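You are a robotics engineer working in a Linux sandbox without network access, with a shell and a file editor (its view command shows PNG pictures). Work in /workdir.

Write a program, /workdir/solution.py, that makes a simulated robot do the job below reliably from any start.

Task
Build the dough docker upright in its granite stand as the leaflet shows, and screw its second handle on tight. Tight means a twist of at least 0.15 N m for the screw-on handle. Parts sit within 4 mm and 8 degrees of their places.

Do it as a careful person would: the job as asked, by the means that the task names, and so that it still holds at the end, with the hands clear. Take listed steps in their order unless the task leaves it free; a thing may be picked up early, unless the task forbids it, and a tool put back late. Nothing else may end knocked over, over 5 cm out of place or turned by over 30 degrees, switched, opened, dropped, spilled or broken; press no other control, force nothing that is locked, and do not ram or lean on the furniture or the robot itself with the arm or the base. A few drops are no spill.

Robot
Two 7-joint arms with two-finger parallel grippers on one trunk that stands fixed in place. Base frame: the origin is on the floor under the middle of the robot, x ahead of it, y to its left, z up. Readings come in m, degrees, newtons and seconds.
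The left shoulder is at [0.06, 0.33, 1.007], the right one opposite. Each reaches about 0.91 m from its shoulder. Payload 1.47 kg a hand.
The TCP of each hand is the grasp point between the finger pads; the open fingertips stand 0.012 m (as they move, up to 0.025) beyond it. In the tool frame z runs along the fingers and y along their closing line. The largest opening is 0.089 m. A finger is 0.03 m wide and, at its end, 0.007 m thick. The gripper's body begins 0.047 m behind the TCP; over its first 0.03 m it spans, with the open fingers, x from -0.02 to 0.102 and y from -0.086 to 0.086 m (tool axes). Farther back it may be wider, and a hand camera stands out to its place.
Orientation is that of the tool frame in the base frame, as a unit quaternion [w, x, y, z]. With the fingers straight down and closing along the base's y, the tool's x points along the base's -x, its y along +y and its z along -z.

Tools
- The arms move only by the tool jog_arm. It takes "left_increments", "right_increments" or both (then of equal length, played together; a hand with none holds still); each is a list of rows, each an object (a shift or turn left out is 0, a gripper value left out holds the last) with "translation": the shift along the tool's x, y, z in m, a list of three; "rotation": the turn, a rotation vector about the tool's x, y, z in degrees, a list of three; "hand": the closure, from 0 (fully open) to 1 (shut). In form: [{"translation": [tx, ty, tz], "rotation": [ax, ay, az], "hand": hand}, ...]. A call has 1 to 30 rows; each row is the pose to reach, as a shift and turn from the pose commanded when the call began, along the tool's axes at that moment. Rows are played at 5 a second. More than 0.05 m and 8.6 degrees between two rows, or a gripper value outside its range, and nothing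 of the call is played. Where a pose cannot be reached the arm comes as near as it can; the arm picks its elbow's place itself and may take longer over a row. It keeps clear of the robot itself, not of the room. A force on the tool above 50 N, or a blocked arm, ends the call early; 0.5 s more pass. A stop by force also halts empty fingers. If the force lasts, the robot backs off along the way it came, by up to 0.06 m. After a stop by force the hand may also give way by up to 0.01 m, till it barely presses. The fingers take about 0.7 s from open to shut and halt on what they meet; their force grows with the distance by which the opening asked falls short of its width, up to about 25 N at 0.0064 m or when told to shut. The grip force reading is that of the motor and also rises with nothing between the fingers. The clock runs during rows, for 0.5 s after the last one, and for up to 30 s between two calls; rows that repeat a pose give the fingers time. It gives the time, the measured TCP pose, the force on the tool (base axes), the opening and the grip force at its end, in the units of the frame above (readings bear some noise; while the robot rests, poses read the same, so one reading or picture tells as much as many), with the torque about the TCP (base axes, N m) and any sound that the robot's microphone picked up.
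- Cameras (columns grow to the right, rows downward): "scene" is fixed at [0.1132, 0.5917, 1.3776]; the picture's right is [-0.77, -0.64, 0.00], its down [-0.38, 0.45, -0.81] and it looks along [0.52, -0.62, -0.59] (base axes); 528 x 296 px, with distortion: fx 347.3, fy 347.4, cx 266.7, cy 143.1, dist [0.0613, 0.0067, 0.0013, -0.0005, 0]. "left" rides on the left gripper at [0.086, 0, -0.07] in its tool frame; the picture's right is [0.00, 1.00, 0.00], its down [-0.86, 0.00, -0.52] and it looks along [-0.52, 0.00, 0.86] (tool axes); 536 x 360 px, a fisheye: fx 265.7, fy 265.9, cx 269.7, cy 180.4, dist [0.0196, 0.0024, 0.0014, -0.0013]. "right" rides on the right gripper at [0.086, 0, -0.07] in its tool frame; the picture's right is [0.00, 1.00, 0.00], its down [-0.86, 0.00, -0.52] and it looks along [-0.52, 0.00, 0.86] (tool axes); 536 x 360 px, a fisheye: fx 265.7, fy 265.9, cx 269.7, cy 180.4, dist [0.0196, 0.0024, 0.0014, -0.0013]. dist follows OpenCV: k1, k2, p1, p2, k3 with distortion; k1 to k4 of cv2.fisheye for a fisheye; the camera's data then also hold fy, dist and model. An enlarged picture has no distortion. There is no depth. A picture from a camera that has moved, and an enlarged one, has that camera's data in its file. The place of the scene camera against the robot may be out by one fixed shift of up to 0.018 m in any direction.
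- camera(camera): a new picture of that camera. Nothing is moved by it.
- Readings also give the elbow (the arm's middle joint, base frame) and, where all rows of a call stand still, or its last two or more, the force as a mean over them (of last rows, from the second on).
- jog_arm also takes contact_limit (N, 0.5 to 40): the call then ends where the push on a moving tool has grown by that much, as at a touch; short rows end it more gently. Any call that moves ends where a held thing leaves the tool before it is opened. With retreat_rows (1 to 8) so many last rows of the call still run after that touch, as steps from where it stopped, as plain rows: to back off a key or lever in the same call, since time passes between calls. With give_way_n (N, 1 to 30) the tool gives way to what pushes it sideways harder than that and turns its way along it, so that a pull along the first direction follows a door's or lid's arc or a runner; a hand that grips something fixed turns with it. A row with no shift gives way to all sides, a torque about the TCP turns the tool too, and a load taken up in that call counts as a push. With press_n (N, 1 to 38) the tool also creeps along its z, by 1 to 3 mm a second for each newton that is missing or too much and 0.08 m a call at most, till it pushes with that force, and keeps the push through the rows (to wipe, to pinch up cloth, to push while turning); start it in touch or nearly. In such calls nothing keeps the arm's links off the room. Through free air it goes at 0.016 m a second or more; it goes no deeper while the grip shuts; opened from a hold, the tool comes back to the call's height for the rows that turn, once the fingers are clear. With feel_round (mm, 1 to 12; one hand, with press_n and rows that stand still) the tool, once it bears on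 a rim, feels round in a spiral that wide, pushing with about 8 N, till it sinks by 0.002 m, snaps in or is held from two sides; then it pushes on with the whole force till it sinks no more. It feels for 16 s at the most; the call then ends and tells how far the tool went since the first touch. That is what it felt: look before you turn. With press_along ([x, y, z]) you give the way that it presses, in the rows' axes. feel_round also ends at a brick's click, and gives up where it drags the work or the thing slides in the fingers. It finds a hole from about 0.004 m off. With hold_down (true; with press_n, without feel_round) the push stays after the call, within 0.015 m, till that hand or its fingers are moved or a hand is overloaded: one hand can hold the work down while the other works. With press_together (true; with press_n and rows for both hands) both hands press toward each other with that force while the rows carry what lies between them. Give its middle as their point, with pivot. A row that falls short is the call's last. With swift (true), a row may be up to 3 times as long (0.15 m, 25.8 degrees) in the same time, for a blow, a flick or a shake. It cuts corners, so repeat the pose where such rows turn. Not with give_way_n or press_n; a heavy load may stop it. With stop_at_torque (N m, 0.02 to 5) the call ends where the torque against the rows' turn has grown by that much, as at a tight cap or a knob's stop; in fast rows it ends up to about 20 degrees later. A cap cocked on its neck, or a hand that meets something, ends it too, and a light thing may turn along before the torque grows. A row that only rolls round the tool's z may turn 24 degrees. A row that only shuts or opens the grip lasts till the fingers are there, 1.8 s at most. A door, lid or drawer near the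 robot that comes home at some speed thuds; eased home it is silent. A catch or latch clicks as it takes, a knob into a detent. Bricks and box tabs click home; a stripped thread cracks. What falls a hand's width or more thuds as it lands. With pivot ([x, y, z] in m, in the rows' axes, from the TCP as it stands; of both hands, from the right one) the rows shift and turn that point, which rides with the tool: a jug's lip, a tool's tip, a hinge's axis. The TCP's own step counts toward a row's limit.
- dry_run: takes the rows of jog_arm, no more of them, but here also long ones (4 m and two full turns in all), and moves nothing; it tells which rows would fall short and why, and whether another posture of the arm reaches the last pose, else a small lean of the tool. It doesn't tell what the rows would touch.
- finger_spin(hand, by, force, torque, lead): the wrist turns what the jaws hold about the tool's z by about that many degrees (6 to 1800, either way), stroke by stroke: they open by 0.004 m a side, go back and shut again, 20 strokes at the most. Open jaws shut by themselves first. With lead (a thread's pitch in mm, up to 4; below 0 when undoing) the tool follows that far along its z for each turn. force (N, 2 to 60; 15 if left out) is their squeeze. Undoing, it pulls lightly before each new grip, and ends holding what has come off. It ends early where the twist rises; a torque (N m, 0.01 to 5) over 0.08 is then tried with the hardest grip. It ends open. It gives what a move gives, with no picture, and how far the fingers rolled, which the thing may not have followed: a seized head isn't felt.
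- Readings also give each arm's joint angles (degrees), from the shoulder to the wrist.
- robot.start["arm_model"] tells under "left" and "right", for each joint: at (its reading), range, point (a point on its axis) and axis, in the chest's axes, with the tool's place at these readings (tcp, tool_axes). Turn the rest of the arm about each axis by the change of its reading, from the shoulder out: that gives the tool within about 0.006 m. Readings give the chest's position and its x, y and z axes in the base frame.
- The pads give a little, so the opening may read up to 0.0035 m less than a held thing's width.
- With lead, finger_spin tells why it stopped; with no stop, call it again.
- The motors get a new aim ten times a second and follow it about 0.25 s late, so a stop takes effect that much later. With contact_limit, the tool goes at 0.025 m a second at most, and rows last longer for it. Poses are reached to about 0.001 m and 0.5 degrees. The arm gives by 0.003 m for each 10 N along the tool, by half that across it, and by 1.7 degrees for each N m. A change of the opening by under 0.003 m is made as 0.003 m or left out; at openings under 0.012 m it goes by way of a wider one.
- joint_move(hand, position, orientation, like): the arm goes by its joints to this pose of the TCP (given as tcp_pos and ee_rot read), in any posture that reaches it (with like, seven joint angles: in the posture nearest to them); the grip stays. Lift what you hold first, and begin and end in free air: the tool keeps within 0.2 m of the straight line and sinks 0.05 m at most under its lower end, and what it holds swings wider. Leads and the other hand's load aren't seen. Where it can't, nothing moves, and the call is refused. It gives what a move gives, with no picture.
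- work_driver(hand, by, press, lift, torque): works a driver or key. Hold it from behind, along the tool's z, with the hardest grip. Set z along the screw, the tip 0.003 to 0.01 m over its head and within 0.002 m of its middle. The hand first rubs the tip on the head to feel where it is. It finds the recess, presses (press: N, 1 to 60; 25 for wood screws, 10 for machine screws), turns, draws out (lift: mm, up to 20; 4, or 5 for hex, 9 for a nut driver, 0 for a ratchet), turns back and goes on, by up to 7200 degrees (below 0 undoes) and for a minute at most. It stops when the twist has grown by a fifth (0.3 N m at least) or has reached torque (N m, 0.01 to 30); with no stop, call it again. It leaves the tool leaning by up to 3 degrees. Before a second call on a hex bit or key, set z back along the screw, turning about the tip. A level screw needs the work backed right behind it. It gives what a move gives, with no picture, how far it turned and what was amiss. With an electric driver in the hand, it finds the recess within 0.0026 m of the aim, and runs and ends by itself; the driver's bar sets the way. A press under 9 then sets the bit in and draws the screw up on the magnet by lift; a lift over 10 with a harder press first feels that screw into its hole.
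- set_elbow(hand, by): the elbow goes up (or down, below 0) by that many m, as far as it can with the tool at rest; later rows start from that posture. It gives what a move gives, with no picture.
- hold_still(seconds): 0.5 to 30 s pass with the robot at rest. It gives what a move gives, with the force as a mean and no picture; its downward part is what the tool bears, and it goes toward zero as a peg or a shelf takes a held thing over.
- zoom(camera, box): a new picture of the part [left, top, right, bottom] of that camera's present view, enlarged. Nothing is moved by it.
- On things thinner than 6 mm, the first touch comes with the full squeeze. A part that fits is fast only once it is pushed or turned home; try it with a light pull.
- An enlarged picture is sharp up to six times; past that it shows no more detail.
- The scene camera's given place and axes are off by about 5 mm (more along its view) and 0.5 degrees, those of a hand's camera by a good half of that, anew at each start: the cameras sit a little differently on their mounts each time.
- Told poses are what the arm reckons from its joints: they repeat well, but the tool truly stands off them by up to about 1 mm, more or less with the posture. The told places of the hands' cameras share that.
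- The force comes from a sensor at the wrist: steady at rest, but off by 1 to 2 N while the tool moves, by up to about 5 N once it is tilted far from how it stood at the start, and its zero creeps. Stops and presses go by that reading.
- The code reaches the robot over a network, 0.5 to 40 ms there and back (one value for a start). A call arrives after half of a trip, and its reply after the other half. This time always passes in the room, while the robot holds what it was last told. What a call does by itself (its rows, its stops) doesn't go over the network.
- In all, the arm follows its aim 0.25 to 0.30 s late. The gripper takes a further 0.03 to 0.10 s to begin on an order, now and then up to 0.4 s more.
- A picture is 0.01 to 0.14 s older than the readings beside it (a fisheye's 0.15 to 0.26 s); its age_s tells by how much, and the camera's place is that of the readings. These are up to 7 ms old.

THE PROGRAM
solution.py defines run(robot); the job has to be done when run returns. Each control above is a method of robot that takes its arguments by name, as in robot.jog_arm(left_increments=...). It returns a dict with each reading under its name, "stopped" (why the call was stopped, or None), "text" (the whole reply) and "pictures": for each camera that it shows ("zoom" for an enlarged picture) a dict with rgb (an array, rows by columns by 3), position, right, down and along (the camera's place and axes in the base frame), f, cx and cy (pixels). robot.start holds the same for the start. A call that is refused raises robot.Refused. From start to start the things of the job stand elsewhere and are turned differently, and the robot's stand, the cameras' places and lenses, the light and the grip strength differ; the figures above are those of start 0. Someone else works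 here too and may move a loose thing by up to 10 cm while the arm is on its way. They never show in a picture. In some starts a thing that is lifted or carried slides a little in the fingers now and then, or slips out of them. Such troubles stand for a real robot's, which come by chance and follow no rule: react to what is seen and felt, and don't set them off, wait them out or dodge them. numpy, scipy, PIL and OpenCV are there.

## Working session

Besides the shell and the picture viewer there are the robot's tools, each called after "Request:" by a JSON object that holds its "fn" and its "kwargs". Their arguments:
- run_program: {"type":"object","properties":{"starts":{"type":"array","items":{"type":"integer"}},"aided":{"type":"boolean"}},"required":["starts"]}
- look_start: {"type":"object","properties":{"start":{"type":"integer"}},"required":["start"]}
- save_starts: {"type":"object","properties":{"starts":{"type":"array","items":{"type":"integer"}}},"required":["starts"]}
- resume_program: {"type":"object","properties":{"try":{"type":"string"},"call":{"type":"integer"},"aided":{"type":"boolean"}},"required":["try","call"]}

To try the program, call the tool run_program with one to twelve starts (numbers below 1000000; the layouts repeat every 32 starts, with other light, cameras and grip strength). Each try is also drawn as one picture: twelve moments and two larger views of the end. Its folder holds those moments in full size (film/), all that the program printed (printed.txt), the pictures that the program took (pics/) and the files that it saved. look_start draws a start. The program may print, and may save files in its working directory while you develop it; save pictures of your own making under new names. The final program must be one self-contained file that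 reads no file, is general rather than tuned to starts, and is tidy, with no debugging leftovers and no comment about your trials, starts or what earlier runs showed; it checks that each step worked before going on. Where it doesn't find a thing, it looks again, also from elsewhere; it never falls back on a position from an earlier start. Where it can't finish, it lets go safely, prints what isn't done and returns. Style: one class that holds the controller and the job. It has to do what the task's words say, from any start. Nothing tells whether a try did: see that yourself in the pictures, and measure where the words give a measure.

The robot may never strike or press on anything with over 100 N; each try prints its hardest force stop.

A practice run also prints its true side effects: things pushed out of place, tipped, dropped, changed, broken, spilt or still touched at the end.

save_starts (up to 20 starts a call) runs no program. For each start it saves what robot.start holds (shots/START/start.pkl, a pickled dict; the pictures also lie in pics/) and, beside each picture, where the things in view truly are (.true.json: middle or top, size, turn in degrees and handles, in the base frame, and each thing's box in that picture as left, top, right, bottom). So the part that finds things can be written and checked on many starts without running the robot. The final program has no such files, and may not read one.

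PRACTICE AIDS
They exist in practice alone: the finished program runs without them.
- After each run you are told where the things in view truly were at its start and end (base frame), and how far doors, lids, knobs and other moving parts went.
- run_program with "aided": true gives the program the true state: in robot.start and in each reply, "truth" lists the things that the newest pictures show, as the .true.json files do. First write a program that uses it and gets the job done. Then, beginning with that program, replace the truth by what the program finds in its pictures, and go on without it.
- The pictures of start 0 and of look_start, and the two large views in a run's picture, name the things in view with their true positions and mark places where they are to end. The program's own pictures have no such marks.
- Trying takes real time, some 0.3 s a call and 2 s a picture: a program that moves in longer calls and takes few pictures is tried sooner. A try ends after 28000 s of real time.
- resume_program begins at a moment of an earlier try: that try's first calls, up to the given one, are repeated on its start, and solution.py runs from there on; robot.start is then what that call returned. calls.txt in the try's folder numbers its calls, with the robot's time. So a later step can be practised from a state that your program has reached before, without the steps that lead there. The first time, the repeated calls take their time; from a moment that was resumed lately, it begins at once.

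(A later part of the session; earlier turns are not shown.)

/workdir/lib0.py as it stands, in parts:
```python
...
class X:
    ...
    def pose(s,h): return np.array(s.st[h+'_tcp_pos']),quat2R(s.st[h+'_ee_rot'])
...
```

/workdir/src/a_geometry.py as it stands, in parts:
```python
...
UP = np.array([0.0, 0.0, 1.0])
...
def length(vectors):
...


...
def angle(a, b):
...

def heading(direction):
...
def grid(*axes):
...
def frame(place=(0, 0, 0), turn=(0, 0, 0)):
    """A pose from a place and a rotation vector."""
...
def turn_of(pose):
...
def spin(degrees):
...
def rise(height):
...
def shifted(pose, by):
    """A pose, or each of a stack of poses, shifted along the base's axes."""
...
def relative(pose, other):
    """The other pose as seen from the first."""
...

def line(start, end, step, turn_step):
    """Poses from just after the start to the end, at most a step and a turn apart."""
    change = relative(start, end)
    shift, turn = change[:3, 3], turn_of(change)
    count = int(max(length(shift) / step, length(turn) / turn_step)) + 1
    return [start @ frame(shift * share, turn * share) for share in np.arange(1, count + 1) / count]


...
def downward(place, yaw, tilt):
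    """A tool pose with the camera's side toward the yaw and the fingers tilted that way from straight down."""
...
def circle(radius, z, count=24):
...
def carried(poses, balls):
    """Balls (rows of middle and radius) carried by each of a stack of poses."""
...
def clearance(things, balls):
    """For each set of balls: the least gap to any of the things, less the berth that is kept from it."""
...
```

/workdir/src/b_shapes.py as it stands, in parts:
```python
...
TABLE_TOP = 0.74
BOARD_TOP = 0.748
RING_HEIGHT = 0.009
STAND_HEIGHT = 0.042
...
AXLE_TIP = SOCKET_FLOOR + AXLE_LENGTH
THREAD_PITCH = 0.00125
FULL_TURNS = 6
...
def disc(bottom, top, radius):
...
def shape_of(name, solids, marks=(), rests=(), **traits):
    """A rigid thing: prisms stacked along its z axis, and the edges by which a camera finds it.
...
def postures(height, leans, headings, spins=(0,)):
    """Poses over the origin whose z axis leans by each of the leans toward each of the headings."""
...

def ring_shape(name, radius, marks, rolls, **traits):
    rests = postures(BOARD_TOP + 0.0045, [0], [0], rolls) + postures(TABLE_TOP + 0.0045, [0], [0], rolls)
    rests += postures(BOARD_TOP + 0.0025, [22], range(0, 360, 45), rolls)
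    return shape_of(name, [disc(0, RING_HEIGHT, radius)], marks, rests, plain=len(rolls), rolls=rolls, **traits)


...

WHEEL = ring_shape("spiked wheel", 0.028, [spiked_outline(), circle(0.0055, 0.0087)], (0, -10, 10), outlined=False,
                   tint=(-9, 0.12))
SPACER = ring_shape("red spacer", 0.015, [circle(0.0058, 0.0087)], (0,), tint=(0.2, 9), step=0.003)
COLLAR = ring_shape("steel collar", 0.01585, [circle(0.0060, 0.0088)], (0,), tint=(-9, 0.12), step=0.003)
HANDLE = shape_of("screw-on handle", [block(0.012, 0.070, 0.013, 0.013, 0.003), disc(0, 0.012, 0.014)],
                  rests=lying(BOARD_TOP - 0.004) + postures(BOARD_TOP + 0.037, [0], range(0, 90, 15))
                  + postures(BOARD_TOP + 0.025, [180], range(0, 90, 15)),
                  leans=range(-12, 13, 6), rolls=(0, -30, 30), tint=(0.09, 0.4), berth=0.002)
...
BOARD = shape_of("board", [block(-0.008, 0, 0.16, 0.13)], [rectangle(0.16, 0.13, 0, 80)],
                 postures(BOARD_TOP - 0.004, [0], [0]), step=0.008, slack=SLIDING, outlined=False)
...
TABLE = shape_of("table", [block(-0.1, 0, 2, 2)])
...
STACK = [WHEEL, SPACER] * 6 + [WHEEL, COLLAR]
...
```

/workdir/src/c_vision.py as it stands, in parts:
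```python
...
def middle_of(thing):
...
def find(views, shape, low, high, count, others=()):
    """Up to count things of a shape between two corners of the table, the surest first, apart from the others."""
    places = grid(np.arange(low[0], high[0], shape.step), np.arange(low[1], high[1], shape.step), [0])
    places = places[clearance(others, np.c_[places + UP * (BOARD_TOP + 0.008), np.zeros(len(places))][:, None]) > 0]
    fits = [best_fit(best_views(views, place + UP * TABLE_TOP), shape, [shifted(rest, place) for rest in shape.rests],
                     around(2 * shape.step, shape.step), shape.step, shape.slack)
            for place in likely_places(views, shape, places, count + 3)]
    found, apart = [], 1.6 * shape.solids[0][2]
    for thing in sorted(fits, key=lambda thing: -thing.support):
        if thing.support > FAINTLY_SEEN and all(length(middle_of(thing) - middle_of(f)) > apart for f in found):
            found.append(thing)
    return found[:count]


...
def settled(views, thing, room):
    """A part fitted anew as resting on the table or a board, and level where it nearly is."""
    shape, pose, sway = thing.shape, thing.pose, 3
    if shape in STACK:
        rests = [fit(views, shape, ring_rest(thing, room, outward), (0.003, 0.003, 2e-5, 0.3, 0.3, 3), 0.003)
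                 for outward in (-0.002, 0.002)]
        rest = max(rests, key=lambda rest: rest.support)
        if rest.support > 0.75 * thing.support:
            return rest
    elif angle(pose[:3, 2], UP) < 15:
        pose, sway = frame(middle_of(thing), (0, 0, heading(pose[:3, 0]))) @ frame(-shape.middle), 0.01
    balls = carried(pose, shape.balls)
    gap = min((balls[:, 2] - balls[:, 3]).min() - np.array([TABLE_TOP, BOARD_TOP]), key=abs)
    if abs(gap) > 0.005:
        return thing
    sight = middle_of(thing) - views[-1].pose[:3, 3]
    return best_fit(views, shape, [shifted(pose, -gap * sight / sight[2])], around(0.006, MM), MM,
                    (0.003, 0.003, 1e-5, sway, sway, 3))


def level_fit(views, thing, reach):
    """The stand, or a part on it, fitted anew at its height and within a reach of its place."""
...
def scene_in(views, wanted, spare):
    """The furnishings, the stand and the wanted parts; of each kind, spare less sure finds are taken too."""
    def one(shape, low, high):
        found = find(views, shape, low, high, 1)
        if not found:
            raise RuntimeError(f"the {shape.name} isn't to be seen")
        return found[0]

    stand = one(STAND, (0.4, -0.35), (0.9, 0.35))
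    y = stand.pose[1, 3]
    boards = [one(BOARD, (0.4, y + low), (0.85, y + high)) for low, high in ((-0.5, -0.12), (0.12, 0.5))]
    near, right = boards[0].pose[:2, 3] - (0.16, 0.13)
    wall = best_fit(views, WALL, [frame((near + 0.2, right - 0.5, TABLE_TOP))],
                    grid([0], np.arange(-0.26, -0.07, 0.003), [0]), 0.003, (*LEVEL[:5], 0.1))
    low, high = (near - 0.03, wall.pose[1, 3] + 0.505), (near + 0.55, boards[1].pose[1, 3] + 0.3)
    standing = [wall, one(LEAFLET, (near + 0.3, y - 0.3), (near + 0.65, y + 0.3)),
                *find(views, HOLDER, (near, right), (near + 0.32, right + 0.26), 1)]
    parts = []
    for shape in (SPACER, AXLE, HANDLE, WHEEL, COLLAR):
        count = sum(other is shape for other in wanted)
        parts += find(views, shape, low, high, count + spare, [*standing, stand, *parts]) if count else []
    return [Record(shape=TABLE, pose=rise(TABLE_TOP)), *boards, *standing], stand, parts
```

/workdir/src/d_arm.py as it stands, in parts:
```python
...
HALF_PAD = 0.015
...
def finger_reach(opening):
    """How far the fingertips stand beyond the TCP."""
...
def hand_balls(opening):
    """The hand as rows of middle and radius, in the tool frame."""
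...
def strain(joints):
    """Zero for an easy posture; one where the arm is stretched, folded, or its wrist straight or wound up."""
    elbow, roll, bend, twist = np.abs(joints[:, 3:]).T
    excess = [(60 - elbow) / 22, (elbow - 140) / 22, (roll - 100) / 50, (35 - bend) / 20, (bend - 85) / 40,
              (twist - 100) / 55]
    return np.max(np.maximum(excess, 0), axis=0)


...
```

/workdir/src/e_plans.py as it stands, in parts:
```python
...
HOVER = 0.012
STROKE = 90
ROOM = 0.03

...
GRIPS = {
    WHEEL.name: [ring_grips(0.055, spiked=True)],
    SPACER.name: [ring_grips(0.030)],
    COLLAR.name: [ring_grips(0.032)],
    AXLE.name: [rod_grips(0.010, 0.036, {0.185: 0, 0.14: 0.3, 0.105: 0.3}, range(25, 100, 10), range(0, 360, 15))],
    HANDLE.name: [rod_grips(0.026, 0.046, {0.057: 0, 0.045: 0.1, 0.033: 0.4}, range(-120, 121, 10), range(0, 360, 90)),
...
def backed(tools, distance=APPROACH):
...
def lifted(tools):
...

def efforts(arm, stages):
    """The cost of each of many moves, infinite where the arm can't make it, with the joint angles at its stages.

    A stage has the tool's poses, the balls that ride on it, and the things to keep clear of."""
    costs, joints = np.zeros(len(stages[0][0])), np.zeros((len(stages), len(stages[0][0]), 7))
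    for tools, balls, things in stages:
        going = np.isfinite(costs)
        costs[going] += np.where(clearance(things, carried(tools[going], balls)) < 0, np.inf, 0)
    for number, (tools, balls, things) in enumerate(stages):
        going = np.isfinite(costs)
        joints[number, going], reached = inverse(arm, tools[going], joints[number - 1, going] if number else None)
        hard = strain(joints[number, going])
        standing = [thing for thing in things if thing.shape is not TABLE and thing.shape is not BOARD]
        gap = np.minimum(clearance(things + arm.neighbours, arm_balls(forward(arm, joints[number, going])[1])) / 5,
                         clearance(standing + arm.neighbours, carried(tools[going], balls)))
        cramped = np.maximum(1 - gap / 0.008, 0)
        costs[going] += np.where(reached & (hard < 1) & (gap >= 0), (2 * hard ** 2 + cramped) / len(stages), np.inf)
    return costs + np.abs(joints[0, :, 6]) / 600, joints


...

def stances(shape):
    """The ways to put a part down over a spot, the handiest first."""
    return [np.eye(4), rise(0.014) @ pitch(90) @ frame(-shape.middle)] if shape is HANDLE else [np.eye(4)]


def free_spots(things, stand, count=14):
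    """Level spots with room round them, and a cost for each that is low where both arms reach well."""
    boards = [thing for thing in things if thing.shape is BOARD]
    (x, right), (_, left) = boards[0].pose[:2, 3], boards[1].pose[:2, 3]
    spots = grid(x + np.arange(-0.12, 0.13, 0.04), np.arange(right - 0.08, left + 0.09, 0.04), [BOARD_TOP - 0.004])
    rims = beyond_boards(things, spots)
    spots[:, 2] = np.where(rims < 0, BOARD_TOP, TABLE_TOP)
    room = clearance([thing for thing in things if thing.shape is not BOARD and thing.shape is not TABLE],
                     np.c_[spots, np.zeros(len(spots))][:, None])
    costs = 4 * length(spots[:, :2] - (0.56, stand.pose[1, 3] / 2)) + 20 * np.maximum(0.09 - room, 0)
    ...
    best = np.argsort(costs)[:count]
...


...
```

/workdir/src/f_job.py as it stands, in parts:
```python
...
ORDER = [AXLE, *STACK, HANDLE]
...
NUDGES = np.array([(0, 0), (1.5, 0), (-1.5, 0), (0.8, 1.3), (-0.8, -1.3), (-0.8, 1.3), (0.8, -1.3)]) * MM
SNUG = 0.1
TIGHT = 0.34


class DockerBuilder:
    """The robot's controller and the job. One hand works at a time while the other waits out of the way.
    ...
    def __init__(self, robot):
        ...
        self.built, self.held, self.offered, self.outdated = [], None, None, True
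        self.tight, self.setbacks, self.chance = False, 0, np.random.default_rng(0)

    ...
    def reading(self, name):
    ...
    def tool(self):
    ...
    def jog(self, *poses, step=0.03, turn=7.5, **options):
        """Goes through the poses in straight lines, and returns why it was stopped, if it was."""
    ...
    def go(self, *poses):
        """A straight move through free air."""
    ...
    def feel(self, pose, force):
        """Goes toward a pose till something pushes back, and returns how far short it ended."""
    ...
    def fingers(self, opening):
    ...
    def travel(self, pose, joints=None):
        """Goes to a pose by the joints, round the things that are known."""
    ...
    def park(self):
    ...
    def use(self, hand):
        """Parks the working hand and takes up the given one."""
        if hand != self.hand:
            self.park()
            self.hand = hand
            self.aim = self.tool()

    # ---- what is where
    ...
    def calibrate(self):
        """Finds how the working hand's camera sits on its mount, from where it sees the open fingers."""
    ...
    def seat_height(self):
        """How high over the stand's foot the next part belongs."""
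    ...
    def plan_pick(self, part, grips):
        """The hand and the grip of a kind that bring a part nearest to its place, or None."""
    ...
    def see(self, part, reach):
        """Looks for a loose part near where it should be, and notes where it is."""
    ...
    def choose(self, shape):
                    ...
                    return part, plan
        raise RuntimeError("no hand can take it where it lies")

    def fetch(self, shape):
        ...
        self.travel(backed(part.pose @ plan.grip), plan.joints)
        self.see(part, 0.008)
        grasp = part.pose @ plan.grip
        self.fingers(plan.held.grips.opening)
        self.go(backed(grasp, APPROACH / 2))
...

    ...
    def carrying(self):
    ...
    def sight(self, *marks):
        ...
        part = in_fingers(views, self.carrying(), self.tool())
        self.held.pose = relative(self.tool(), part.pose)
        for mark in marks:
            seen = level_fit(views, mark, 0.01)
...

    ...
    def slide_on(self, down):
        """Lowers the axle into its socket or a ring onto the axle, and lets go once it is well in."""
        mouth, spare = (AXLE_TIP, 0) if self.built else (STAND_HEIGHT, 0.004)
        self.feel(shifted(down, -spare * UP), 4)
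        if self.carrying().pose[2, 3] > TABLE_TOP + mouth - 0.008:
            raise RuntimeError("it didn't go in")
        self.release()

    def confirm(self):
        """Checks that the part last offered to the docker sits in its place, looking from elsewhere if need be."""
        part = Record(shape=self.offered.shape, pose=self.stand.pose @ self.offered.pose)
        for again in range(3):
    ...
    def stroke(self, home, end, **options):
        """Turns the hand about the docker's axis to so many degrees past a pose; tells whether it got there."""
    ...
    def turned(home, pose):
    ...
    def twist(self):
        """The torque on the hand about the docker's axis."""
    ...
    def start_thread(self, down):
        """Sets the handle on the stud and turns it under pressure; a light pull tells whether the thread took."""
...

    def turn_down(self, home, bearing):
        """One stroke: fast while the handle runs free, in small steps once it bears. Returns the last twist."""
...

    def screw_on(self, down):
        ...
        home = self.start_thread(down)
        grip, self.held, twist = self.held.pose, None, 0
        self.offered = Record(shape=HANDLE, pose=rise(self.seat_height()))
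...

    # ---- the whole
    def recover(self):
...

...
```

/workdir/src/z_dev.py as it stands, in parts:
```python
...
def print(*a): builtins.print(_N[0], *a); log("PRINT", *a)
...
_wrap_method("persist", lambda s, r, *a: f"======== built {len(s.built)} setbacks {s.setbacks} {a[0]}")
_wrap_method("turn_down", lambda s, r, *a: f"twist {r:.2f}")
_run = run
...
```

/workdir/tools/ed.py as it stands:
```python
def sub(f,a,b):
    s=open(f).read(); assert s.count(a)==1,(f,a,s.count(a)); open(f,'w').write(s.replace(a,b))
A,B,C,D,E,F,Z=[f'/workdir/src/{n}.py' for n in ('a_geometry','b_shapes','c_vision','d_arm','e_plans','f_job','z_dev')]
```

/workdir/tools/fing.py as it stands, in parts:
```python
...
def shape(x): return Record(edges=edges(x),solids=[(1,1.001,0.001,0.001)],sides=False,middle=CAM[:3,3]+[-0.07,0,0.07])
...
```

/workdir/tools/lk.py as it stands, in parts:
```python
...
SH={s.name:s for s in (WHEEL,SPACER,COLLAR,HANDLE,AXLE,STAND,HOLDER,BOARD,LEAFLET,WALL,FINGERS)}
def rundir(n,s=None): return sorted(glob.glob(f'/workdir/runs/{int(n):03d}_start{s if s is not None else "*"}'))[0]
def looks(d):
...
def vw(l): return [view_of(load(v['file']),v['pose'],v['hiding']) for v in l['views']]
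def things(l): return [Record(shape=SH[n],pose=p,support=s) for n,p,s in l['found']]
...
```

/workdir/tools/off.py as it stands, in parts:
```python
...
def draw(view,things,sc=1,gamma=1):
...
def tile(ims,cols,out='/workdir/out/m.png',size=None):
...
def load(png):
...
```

```bash
cd /workdir; grep -n "handle" runs/019_start9/log.txt | head -20 | cut -c1-220; cd tools; python - <<'E'
from lk import *
L=looks(rundir(19,9))
for l in L[:60]:
    if l['kind']=='scene_in':
        for t in things(l): print(l['n'],t.shape.name,middle_of(t).round(3),'z',t.pose[:3,2].round(2),'%.2f'%t.support)
        break
E
ls ../shots/9/pics
```

```text
48:    scene_in screw-on handle [ 0.9022 -0.1911  0.7553] sup 0.62 tilt 92.7 hd -80.4 
329:    scene_in screw-on handle [ 0.9024 -0.1906  0.7546] sup 0.59 tilt 90.6 hd -123.0 
704:    best_fit screw-on handle [ 0.9017 -0.1906  0.7535] sup 0.74 tilt 91.8 hd -46.8 
705:    settled screw-on handle [ 0.9016 -0.1906  0.7539] sup 0.74 tilt 91.4 hd -39.2 
709:PRINT screw-on handle: no hand can take it where it lies
737:    scene_in screw-on handle [ 0.902 -0.191  0.754] sup 0.64 tilt 91.7 hd -89.2 
743:    best_fit screw-on handle [ 0.9016 -0.1905  0.7534] sup 0.75 tilt 92.0 hd -45.2 
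744:    settled screw-on handle [ 0.9015 -0.1905  0.7541] sup 0.73 tilt 91.3 hd -32.3 
748:PRINT screw-on handle: no hand can take it where it lies
775:    scene_in screw-on handle [ 0.9024 -0.1906  0.7546] sup 0.59 tilt 91.1 hd -95.4 
781:    best_fit screw-on handle [ 0.9016 -0.1911  0.7539] sup 0.71 tilt 89.5 hd -168.4 
782:    settled screw-on handle [ 0.9014 -0.1911  0.7542] sup 0.71 tilt 89.3 hd 179.1 
786:PRINT screw-on handle: no hand can take it where it lies
813:    scene_in screw-on handle [ 0.9027 -0.1911  0.7534] sup 0.64 tilt 92.4 hd -108.1 
814:    scene_in screw-on handle [ 0.8839 -0.166   0.7805] sup 0.33 tilt 5.8 hd 75.1 
820:    best_fit screw-on handle [ 0.8868 -0.18    0.7804] sup 0.42 tilt 11.1 hd 44.8 
821:    settled screw-on handle [ 0.8856 -0.18    0.783 ] sup 0.24 tilt 0.0 hd 44.0 
822:PRINT screw-on handle: it isn't where it was seen
849:    scene_in screw-on handle [ 0.9026 -0.1912  0.754 ] sup 0.63 tilt 90.8 hd -14.8 
850:    scene_in screw-on handle [ 0.8823 -0.1668  0.7801] sup 0.33 tilt 6.1 hd 77.3 
29 board [ 0.691 -0.265  0.743] z [-0.  0.  1.] 0.73
29 board [0.673 0.351 0.743] z [0. 0. 1.] 0.68
29 wall [ 0.731 -1.046  1.74 ] z [-0. -0.  1.] 0.74
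29 leaflet [0.986 0.042 0.874] z [ 0.49 -0.07  0.87] 0.91
29 wooden holder [ 0.79  -0.335  0.763] z [0. 0. 1.] 0.57
29 granite stand [0.689 0.095 0.761] z [-0.  0.  1.] 0.74
29 red spacer [ 0.524 -0.208  0.749] z [-0.43  0.03  0.9 ] 0.83
29 red spacer [ 0.65  -0.323  0.752] z [0.05 0.19 0.98] 0.77
29 red spacer [ 0.737 -0.312  0.754] z [-0.14 -0.02  0.99] 0.77
29 red spacer [ 0.585 -0.215  0.752] z [-0.07  0.13  0.99] 0.77
29 red spacer [ 0.586 -0.292  0.753] z [ 0.1  -0.02  0.99] 0.76
29 red spacer [ 0.728 -0.255  0.752] z [-0.05  0.22  0.97] 0.75
29 axle [ 0.807 -0.079  0.756] z [-0.06  1.    0.02] 0.59
29 screw-on handle [ 0.899 -0.186  0.755] z [-0.61  0.79 -0.05] 0.62
29 spiked wheel [0.708 0.274 0.753] z [0.01 0.01 1.  ] 0.83
29 spiked wheel [0.596 0.249 0.753] z [-0.01 -0.    1.  ] 0.82
29 spiked wheel [0.673 0.351 0.752] z [ 0.   -0.02  1.  ] 0.81
29 spiked wheel [0.705 0.47  0.751] z [ 0.01 -0.03  1.  ] 0.76
29 spiked wheel [0.785 0.445 0.751] z [ 0.03 -0.04  1.  ] 0.74
29 spiked wheel [0.527 0.353 0.751] z [-0.   -0.02  1.  ] 0.73
29 spiked wheel [0.55  0.462 0.75 ] z [ 0.01 -0.03  1.  ] 0.72
29 steel collar [ 0.69  -0.4    0.752] z [-0.06 -0.38  0.92] 0.61
000_left.json
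000_left.png
000_left.true.json
000_right.json
000_right.png
000_right.true.json
000_scene.json
000_scene.png
000_scene.true.json
```

```bash
cd /workdir/tools; python - <<'E'
from lk import *
L=looks(rundir(19,9))
ims=[]
l=[l for l in L if l['kind']=='scene_in'][2]
ims.append(draw(vw(l)[1],things(l),sc=1.5)); ims.append(draw(vw(l)[4],things(l),sc=1.5))
l=[l for l in L if l['kind']=='settled' and l['found'][0][0].startswith('screw')][0]
ims.append(draw(vw(l)[0],things(l)))
ims.append(cv2.resize(cv2.imread('/workdir/shots/9/pics/000_scene.png'),None,fx=1.5,fy=1.5))
tile(ims,2)
E
```

```text
(no output)
```

View /workdir/out/m.png

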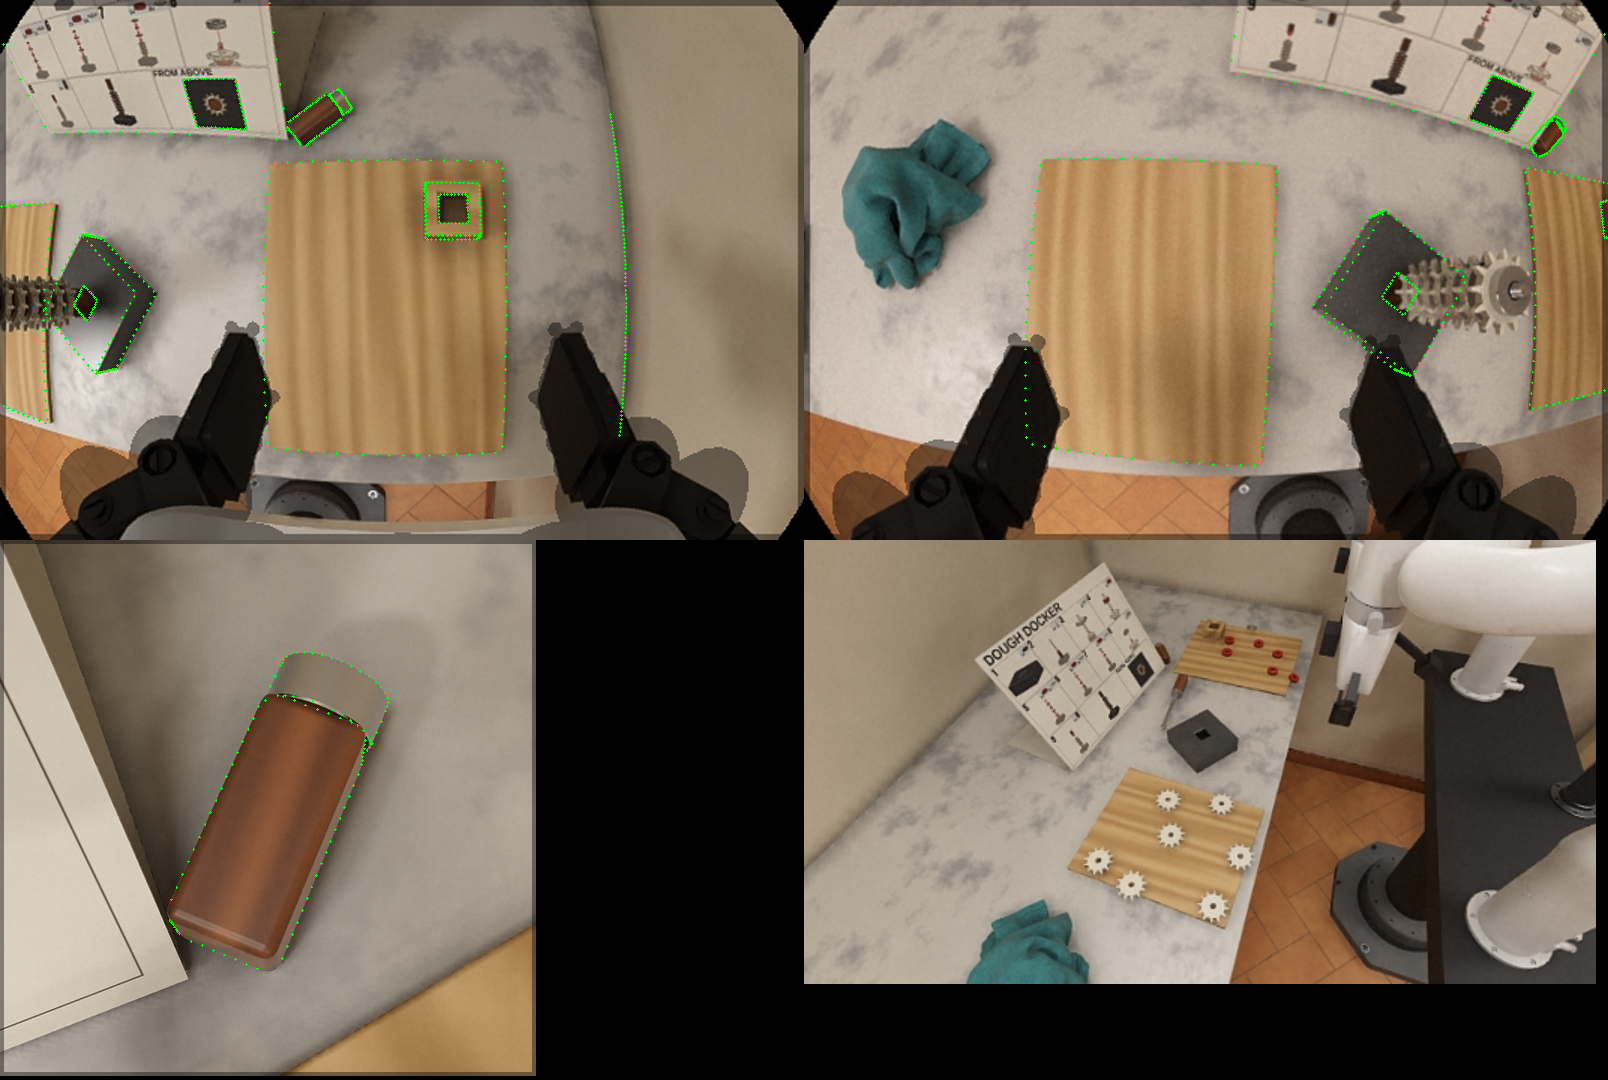

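```bash
cd /workdir; mkdir -p old/src_ctx6; cp src/* old/src_ctx6/; cd tools; python - <<'E'
from ed import *
# 1 wheel rolls
sub(B,'''def ring_shape(name, radius, marks, rolls, **traits):
    rests = postures(BOARD_TOP + 0.0045, [0], [0], rolls) + postures(TABLE_TOP + 0.0045, [0], [0], rolls)
    rests += postures(BOARD_TOP + 0.0025, [22], range(0, 360, 45), rolls)
    return shape_of(name, [disc(0, RING_HEIGHT, radius)], marks, rests, plain=len(rolls), rolls=rolls, **traits)''',
'''def ring_shape(name, radius, marks, spins=(0,), **traits):
    rests = postures(BOARD_TOP + 0.0045, [0], [0], spins) + postures(TABLE_TOP + 0.0045, [0], [0], spins)
    rests += postures(BOARD_TOP + 0.0025, [22], range(0, 360, 45), spins)
    return shape_of(name, [disc(0, RING_HEIGHT, radius)], marks, rests, plain=len(spins), **traits)''')
sub(B,'''(0, -10, 10), outlined=False,
                   tint=(-9, 0.12))''','''(0, -10, 10), outlined=False,
                   rolls=range(-15, 15, 3), tint=(-9, 0.12))''')
sub(B,"[circle(0.0058, 0.0087)], (0,), tint","[circle(0.0058, 0.0087)], tint")
sub(B,"[circle(0.0060, 0.0088)], (0,), tint","[circle(0.0060, 0.0088)], tint")
# 2 roll
sub(A,'''def line(start, end, step, turn_step):''','''def rolled_like(pose, other):
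    """A pose turned about its own z axis to agree with another."""
    return pose @ spin(turn_of(relative(pose, other))[2])


def line(start, end, step, turn_step):''')
sub(C,'''        pose, sway = frame(middle_of(thing), (0, 0, heading(pose[:3, 0]))) @ frame(-shape.middle), 0.01
''','''        pose, sway = frame(middle_of(thing), (0, 0, heading(pose[:3, 0]))) @ frame(-shape.middle), 0.01
    else:
        pose = pose @ spin((heading(UP @ pose[:3, :3]) + 45) % 90 - 45)
''')
sub(C,'''"""A part fitted anew as resting on the table or a board, and level where it nearly is."""''',
'''"""A part fitted anew as resting on the table or a board: a rod upright, or else with one side down."""''')
sub(C,"found, apart = [], 1.6 * shape.solids[0][2]","found, apart = [], 1.6 * max(shape.solids[0][2], shape.middle[2])")
sub(D,"(35 - bend) / 20","(38 - bend) / 18")
sub(F,'''        self.see(part, 0.008)
        grasp = part.pose @ plan.grip
''','''        earlier = part.pose
        self.see(part, 0.008)
        if shape not in STACK:
            part.pose = rolled_like(part.pose, earlier)
        grasp = part.pose @ plan.grip
''')
sub(F,'''        self.held.pose = relative(self.tool(), part.pose)
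''','''        self.held.pose = rolled_like(relative(self.tool(), part.pose), self.held.pose)
''')
sub(F,'''        """Lowers the axle into its socket or a ring onto the axle, and lets go once it is well in."""
        mouth, spare = (AXLE_TIP, 0) if self.built else (STAND_HEIGHT, 0.004)
        self.feel(shifted(down, -spare * UP), 4)
        if self.carrying().pose[2, 3] > TABLE_TOP + mouth - 0.008:
            raise RuntimeError("it didn't go in")
''','''        """Lowers the axle into its socket or a ring onto the axle, and lets go once it is well in.

        The square socket takes the axle only when their sides agree, so after a miss that is turned either way."""
        mouth, spare, force = (AXLE_TIP, 0, 4) if self.built else (STAND_HEIGHT, 0.004, 9)
        self.feel(shifted(down, -spare * UP), force)
        if self.carrying().pose[2, 3] > TABLE_TOP + mouth - 0.008:
            if not self.built:
                self.held.pose = self.held.pose @ spin(6 * self.held.tries * (-1) ** self.held.tries)
            raise RuntimeError("it didn't go in")
''')
# 3 tightening
sub(F,'''SNUG = 0.1
TIGHT = 0.34
''','''SNUG = 0.17
TIGHT = 0.5
BEARING_TURN = 40
''')
s=open(F).read()
a=s.index("    def turn_down(self"); b=s.index("    # ---- the whole")
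s=s[:a]+'''    def turn_down(self, home):
        """One stroke: fast while the handle runs free, in small steps once it bears.

        It is tight at a hard stop, or when it has borne a good twist for as long as the stack can give."""
        idle, steps = self.twist(), 3 * bool(self.borne)
        self.fingers(0)
        if self.reading("grip_width") < 0.02:
            raise RuntimeError("it has come off the axle")
        for _ in range(STROKE):
            if steps or self.borne:
                self.stroke(home, self.turned(home, self.aim) + 2)
                self.borne, steps = (self.borne + 2) * (self.twist() - idle > SNUG), max(steps - 1, 0)
            elif not self.stroke(home, STROKE, stop_at_torque=0.7 * SNUG):
                steps = 6
            self.tight = self.twist() - idle > TIGHT or self.borne > BEARING_TURN
            if self.tight or self.turned(home, self.aim) > STROKE - 1:
                return

    def screw_on(self, down):
        """Starts the handle and screws it down stroke by stroke. It is let go only once the thread holds it."""
        home = self.start_thread(down)
        grip, self.held = self.held.pose, None
        for strokes in range(1, 2 * FULL_TURNS * 360 // STROKE):
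            self.fingers(0.05)
            home = shifted(home, -UP * THREAD_PITCH * STROKE / 360)
            self.stroke(home, self.turned(home, self.aim) - STROKE)
            self.turn_down(home)
            if self.tight:
                break
        roll = heading(relative(self.stand.pose, self.tool() @ grip)[:3, 0])
        self.offered = Record(shape=HANDLE, pose=rise(self.seat_height()) @ spin(roll))
        self.tight = self.tight and strokes * STROKE > (FULL_TURNS - 2) * 360
        self.fingers(0.05)
        self.go(backed(self.aim))

'''+s[b:]
open(F,'w').write(s)
sub(F,"self.tight, self.setbacks, self.chance = False, 0, np.random.default_rng(0)","self.borne, self.tight, self.setbacks, self.chance = 0, False, 0, np.random.default_rng(0)")
sub(Z,'''lambda s, r, *a: f"twist {r:.2f}")''','''lambda s, r, *a: f"twist {s.twist():.2f} borne {s.borne} tight {s.tight}")''')
# 4 drag
sub(E,'''def stances(shape):''','''def plan_drag(arm, part, things):
    """How shut fingertips on a low part best drag it to where it lies nearer and has more room."""
    top = middle_of(part) + UP * min(part.shape.solids[0][2], part.shape.middle[2])
    ways, shut = grid(range(-90, 91, 15), range(10, 70, 10), range(0, 360, 30)), hand_balls(0)
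    starts = np.array([downward(top, yaw, tilt) @ frame((HALF_PAD, 0, -finger_reach(0))) for yaw, tilt, _ in ways])
    shifts = np.array([DRAG * spin(way)[:3, 0] for way in ways[:, 2]])
    ends = shifted(starts, shifts)
    costs, joints = efforts(arm, [(tools, shut, things) for tools in (backed(starts), starts, ends, lifted(ends))])
    dragged = carried(np.array([shifted(part.pose, shift + 0.004 * UP) for shift in shifts]), part.shape.balls)
    costs += 60 * np.maximum(0.06 - clearance(standing(things), dragged), 0) + 30 * length(top + shifts - arm.points[0])
    costs[(clearance(things, dragged) < 0) | (dragged[..., 2].max() > BOARD_TOP + 0.045)] = np.inf
    i = costs.argmin()
    return Record(cost=costs[i], start=starts[i], end=ends[i], joints=joints[0, i])


def stances(shape):''')
sub(E,"STROKE = 90\n","DRAG = 0.045\nSTROKE = 90\n")
sub(E,'''        standing = [thing for thing in things if thing.shape is not TABLE and thing.shape is not BOARD]
''','')
sub(E,"clearance(standing + arm.neighbours,","clearance(standing(things) + arm.neighbours,")
sub(E,'''    room = clearance([thing for thing in things if thing.shape is not BOARD and thing.shape is not TABLE],
                     np.c_[spots, np.zeros(len(spots))][:, None])''','''    room = clearance(standing(things), np.c_[spots, np.zeros(len(spots))][:, None])''')
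sub(E,'''def efforts(arm, stages):''','''def standing(things):
    return [thing for thing in things if thing.shape is not TABLE and thing.shape is not BOARD]


def efforts(arm, stages):''')
sub(C,"    standing = [wall, one(","    fixtures = [wall, one(")
sub(C,"[*standing, stand, *parts]","[*fixtures, stand, *parts]")
sub(C,"*boards, *standing], stand","*boards, *fixtures], stand")
sub(F,'''        raise RuntimeError("no hand can take it where it lies")
''','''        self.drag(part)
        raise RuntimeError("no hand could take it where it lay")

    def drag(self, part):
        """Presses the shut fingertips on a part and draws it to a better place, if there is one."""
        plans = {hand: plan_drag(arm, part, self.things(but=part)) for hand, arm in self.arms.items()}
        hand, plan = min(plans.items(), key=lambda option: option[1].cost)
        if np.isfinite(plan.cost):
            self.use(hand)
            self.fingers(0)
            self.travel(backed(plan.start), plan.joints)
            self.go(shifted(plan.start, 0.012 * UP))
            self.feel(shifted(plan.start, -0.004 * UP), 3)
            end = shifted(self.aim, plan.end[:3, 3] - plan.start[:3, 3])
            self.jog(end, step=0.003, press_n=5, press_along=(-UP @ self.aim[:3, :3]).tolist())
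            self.go(lifted(self.aim))
''')
# 6 calibration from elsewhere
sub(F,'''            self.park()
            self.calibrate()
''','''            self.park()
            self.go(shifted(self.aim, [0.03 * (self.setbacks % 4), 0, 0]))
            self.calibrate()
''')
E
cat t7.py | head -40
```

```text
from t5 import *
b=scene(9); h=b.loose[0]; ax=unit(h.pose[:3,2]*[1,1,0]); c=middle_of(h); c[2]=0.754
for dx,dh in ((0,0),(0.005,0),(-0.004,0),(0,20),(0,40),(0,-20),(0,-40)):
  h.pose=frame(c+[dx,-0.03*(dh!=0),0],(0,0,heading(ax)+dh))@pitch(90)@frame(-HANDLE.middle)
  for g in GRIPS[HANDLE.name]:
    t0=time.time(); r=b.plan_pick(h,g)
    if r:
        T=h.pose@r.grip; b.hand=r.hand; b.held=r.held; b.outdated=False; d=b.plan_delivery()
        print(dx,dh,g.width,g.opening,'cost %.2f'%r.cost,'tilt %.0f'%angle(T[:3,2],-UP),'skew',turn_of(r.held.pose@r.grip).round(),r.joints.round(),d.place[:3,2:].T.round(2).tolist(),'%.1fs'%(time.time()-t0)); break
  else: print(dx,dh,'none')
```

```bash
cd /workdir/tools; python - <<'E'
from ed import *
sub(F,'''SNUG = 0.17
''','''SNUG = 0.1
FIRM = 0.18
''')
s=open(F).read()
a=s.index("    def turn_down(self"); b=s.index("    def screw_on")
s=s[:a]+'''    def turn_down(self, home, twist):
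        """One stroke: fast while the handle runs free, in small steps once it bears. Returns the last twist.

        It is tight at a hard stop, or when it has borne a firm twist for as far as the stack can give."""
        idle, steps = self.twist(), 4 * (twist > SNUG)
        self.fingers(0)
        if self.reading("grip_width") < 0.02:
            raise RuntimeError("it has come off the axle")
        for _ in range(STROKE):
            if steps or twist > SNUG:
                self.stroke(home, self.turned(home, self.aim) + 2)
                steps = max(steps - 1, 0)
            else:
                self.borne, steps = 0, 0 if self.stroke(home, STROKE, stop_at_torque=SNUG + 0.02) else 6
            twist = self.twist() - idle
            self.borne += 2 * (twist > FIRM)
            self.tight = twist > TIGHT or self.borne > BEARING_TURN
            if self.tight or self.turned(home, self.aim) > STROKE - 1:
                break
        return twist

'''+s[b:]
open(F,'w').write(s)
sub(F,"grip, self.held = self.held.pose, None","grip, self.held, twist = self.held.pose, None, 0")
sub(F,"            self.turn_down(home)\n","            twist = self.turn_down(home, twist)\n")
sub(Z,'{s.twist():.2f} borne','{r:.2f} borne')
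E
cat t5.py | head -30
cat > t12.py <<'E'
from t9 import *
L=looks(rundir(19,9))
l=[l for l in L if l['kind']=='scene_in'][2]
T=things(l); st=pickle.load(open('/workdir/shots/9/start.pkl','rb'))
class R: start=st
b=DockerBuilder(R); b.room=[Record(shape=TABLE,pose=rise(TABLE_TOP))]+T[:5]; b.stand=T[5]; b.loose=T[6:]
print([t.shape.name for t in T])
for s in ORDER[:-1]: b.built.append(Record(shape=s,pose=rise(b.seat_height())))
h=b.loose[0]; h.pose=[l for l in L if l['kind']=='settled' and l['found'][0][0].startswith('screw')][0]['found'][0][1]
for k in range(3):
    t0=time.time()
    P={hand:plan_drag(arm,h,b.things(but=h)) for hand,arm in b.arms.items()}
    hand,p=min(P.items(),key=lambda o:o[1].cost)
    print(hand,p.cost,p.start[:3,3],p.end[:3,3]-p.start[:3,3],'tilt',angle(p.start[:3,2],-UP),p.joints.round(),time.time()-t0)
    h.pose=shifted(h.pose,p.end[:3,3]-p.start[:3,3])
    for g in GRIPS[HANDLE.name]:
        r=b.plan_pick(h,g); print('  pick',g.width,r and (r.hand,r.cost))
E
python t12.py
```

```text
from t3 import *
from lk import SH
SH['table']=TABLE
def scene(s):
    b=builder(s); T=[Record(shape=SH[n],pose=p) for n,p in pickle.load(open(f'out/scene{s}.pkl','rb'))]
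    k=[t.shape is STAND for t in T].index(True); b.room,b.stand,b.loose=T[:k],T[k],[t for t in T[k+1:] if t.shape is HANDLE]; return b
if __name__=='__main__':
  b=scene(9); h=b.loose[0]; print(h.pose.round(3))
  ax=unit(h.pose[:3,2]*[1,1,0]); c=middle_of(h); c[2]=0.754
  h.pose=frame(c,(0,0,heading(ax)))@pitch(90)@frame(-HANDLE.middle)
  things=b.things(but=h); g=GRIPS[HANDLE.name]
  for arm in ('right',):
   for yaw in (0,-15,15,-30,30):
    for roll in (0,-15,15,-30,30):
      g.opening=0.046+0.0005*abs(yaw)
      P=[]
      for p in g.poses:
          piv=np.array([0,0,0.0]); tip=apply(p,np.array([0,0,finger_reach(0.026)-0.008])); piv[2]=tip[2]
          P.append(frame(piv)@spin(roll)@frame(turn=yaw*p[:3,:3]@[0,0,1])@frame(-piv)@p)
      costs,j=efforts(b.arms[arm],picking(h,h.pose@np.array(P),things)); i=costs.argmin()
      print(arm,yaw,roll,np.isfinite(costs).sum(),costs[i].round(2),g.families[i],j[2,i].round())
['board', 'board', 'wall', 'leaflet', 'wooden holder', 'granite stand', 'screw-on handle']
right 28.296876955032253 [ 0.88835138 -0.19538848  0.79190411] [ 0.    -0.045  0.   ] tilt 60.000000000066166 [   1.   59.   -0.   67.   87.   37. -112.] 2.172349691390991
  pick 0.026 None
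  pick 0.026 ('right', np.float64(3.6472376233112698))
  pick 0.07 ('right', np.float64(4.536608123650124))
right 26.611751765962943 [ 0.88620863 -0.22411275  0.79190411] [ 0.    -0.045  0.   ] tilt 60.000000000066166 [ 17.  59.   0.  68. -86.  39. 113.] 2.6036858558654785
  pick 0.026 None
  pick 0.026 ('right', np.float64(3.1821864840622758))
  pick 0.07 ('right', np.float64(4.31577912325511))
right 27.196929566230867 [ 0.88620863 -0.26911275  0.79190411] [ 0.    -0.045  0.   ] tilt 60.000000000066166 [ 12.  56.   0.  72. -91.  36. 115.] 2.9114718437194824
  pick 0.026 None
  pick 0.026 ('right', np.float64(3.0942505882849134))
  pick 0.07 ('right', np.float64(4.24306610255123))
```

```bash
cd /workdir/tools; sed -i 's/press_n=5, press_along=(-UP @ self.aim/press_n=7, press_along=(-UP @ self.aim/' ../src/f_job.py; cat > t13.py <<'E'
from t9 import *
for run in sys.argv[1].split(','):
    L=looks(rundir(*run.split('.'))); out={}
    for i,l in enumerate(L):
        if l['kind']=='level_fit' and l['args'][1]==0.004:
            sh=SH[l['args'][0][0]]; p=l['args'][0][1]; v=vw(l)
            t=level_fit(v,Record(shape=sh,pose=p),0.004).support
            out.setdefault('true '+sh.name.split()[-1],[]).append(round(t,2))
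            if sh in (WHEEL,SPACER) :
                nx=SPACER if sh is WHEEL else WHEEL
                if sh is WHEEL and p[2,3]>0.925: nx=COLLAR
                out.setdefault('false '+nx.name.split()[-1],[]).append(round(level_fit(v,Record(shape=nx,pose=p@rise(0.009)),0.004).support,2))
    print(run); [print('   ',k,out[k]) for k in sorted(out)]
E
python t13.py 18.0,19.15,19.11 & python t13.py 18.6,19.9,19.10 > ../out/o2.txt; wait; cat ../out/o2.txt
```

```text
18.0
    false collar [0.23]
    false spacer [0.24, 0.23, 0.18, 0.29, 0.2, 0.33]
    false wheel [0.35, 0.34, 0.39, 0.34, 0.37, 0.38]
    true axle [0.64]
    true collar [0.76]
    true handle [0.76]
    true spacer [0.59, 0.59, 0.64, 0.67, 0.66, 0.71]
    true wheel [0.67, 0.67, 0.68, 0.73, 0.7, 0.73, 0.68]
19.15
    false spacer [0.21, 0.2, 0.26, 0.21, 0.16, 0.25, 0.26]
    false wheel [0.31]
    true axle [0.7]
    true spacer [0.61]
    true wheel [0.66, 0.66, 0.61, 0.65, 0.37, 0.37, 0.36]
19.11
    false collar [0.29]
    false spacer [0.24, 0.21, 0.22, 0.22, 0.24, 0.21]
    false wheel [0.3, 0.34, 0.3, 0.33, 0.3, 0.32]
    true axle [0.62]
    true collar [0.73]
    true handle [0.91]
    true spacer [0.55, 0.64, 0.57, 0.62, 0.64, 0.72]
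    true wheel [0.71, 0.72, 0.72, 0.71, 0.7, 0.74, 0.73]
18.6
    false collar [0.28]
    false spacer [0.22, 0.31, 0.24, 0.23, 0.23, 0.26]
    false wheel [0.37, 0.36, 0.34, 0.35, 0.37, 0.35]
    true axle [0.69]
    true collar [0.65]
    true handle [0.79]
    true spacer [0.59, 0.61, 0.63, 0.68, 0.68, 0.76]
    true wheel [0.72, 0.71, 0.73, 0.73, 0.74, 0.73, 0.76]
19.9
    false collar [0.3]
    false spacer [0.2, 0.25, 0.26, 0.28, 0.21, 0.27, 0.26]
    false wheel [0.32, 0.34, 0.36, 0.32, 0.3, 0.36]
    true axle [0.68]
    true collar [0.79]
    true spacer [0.64, 0.63, 0.64, 0.65, 0.68, 0.71]
    true wheel [0.68, 0.7, 0.7, 0.68, 0.67, 0.71, 0.73, 0.71]
19.10
    false collar [0.28]
    false spacer [0.22, 0.15, 0.25, 0.2, 0.2, 0.27]
    false wheel [0.28, 0.33, 0.34, 0.32, 0.33, 0.35]
    true axle [0.61]
    true collar [0.67]
    true handle [0.76]
    true spacer [0.58, 0.61, 0.64, 0.65, 0.67, 0.7]
    true wheel [0.64, 0.63, 0.68, 0.67, 0.67, 0.68, 0.74]
```

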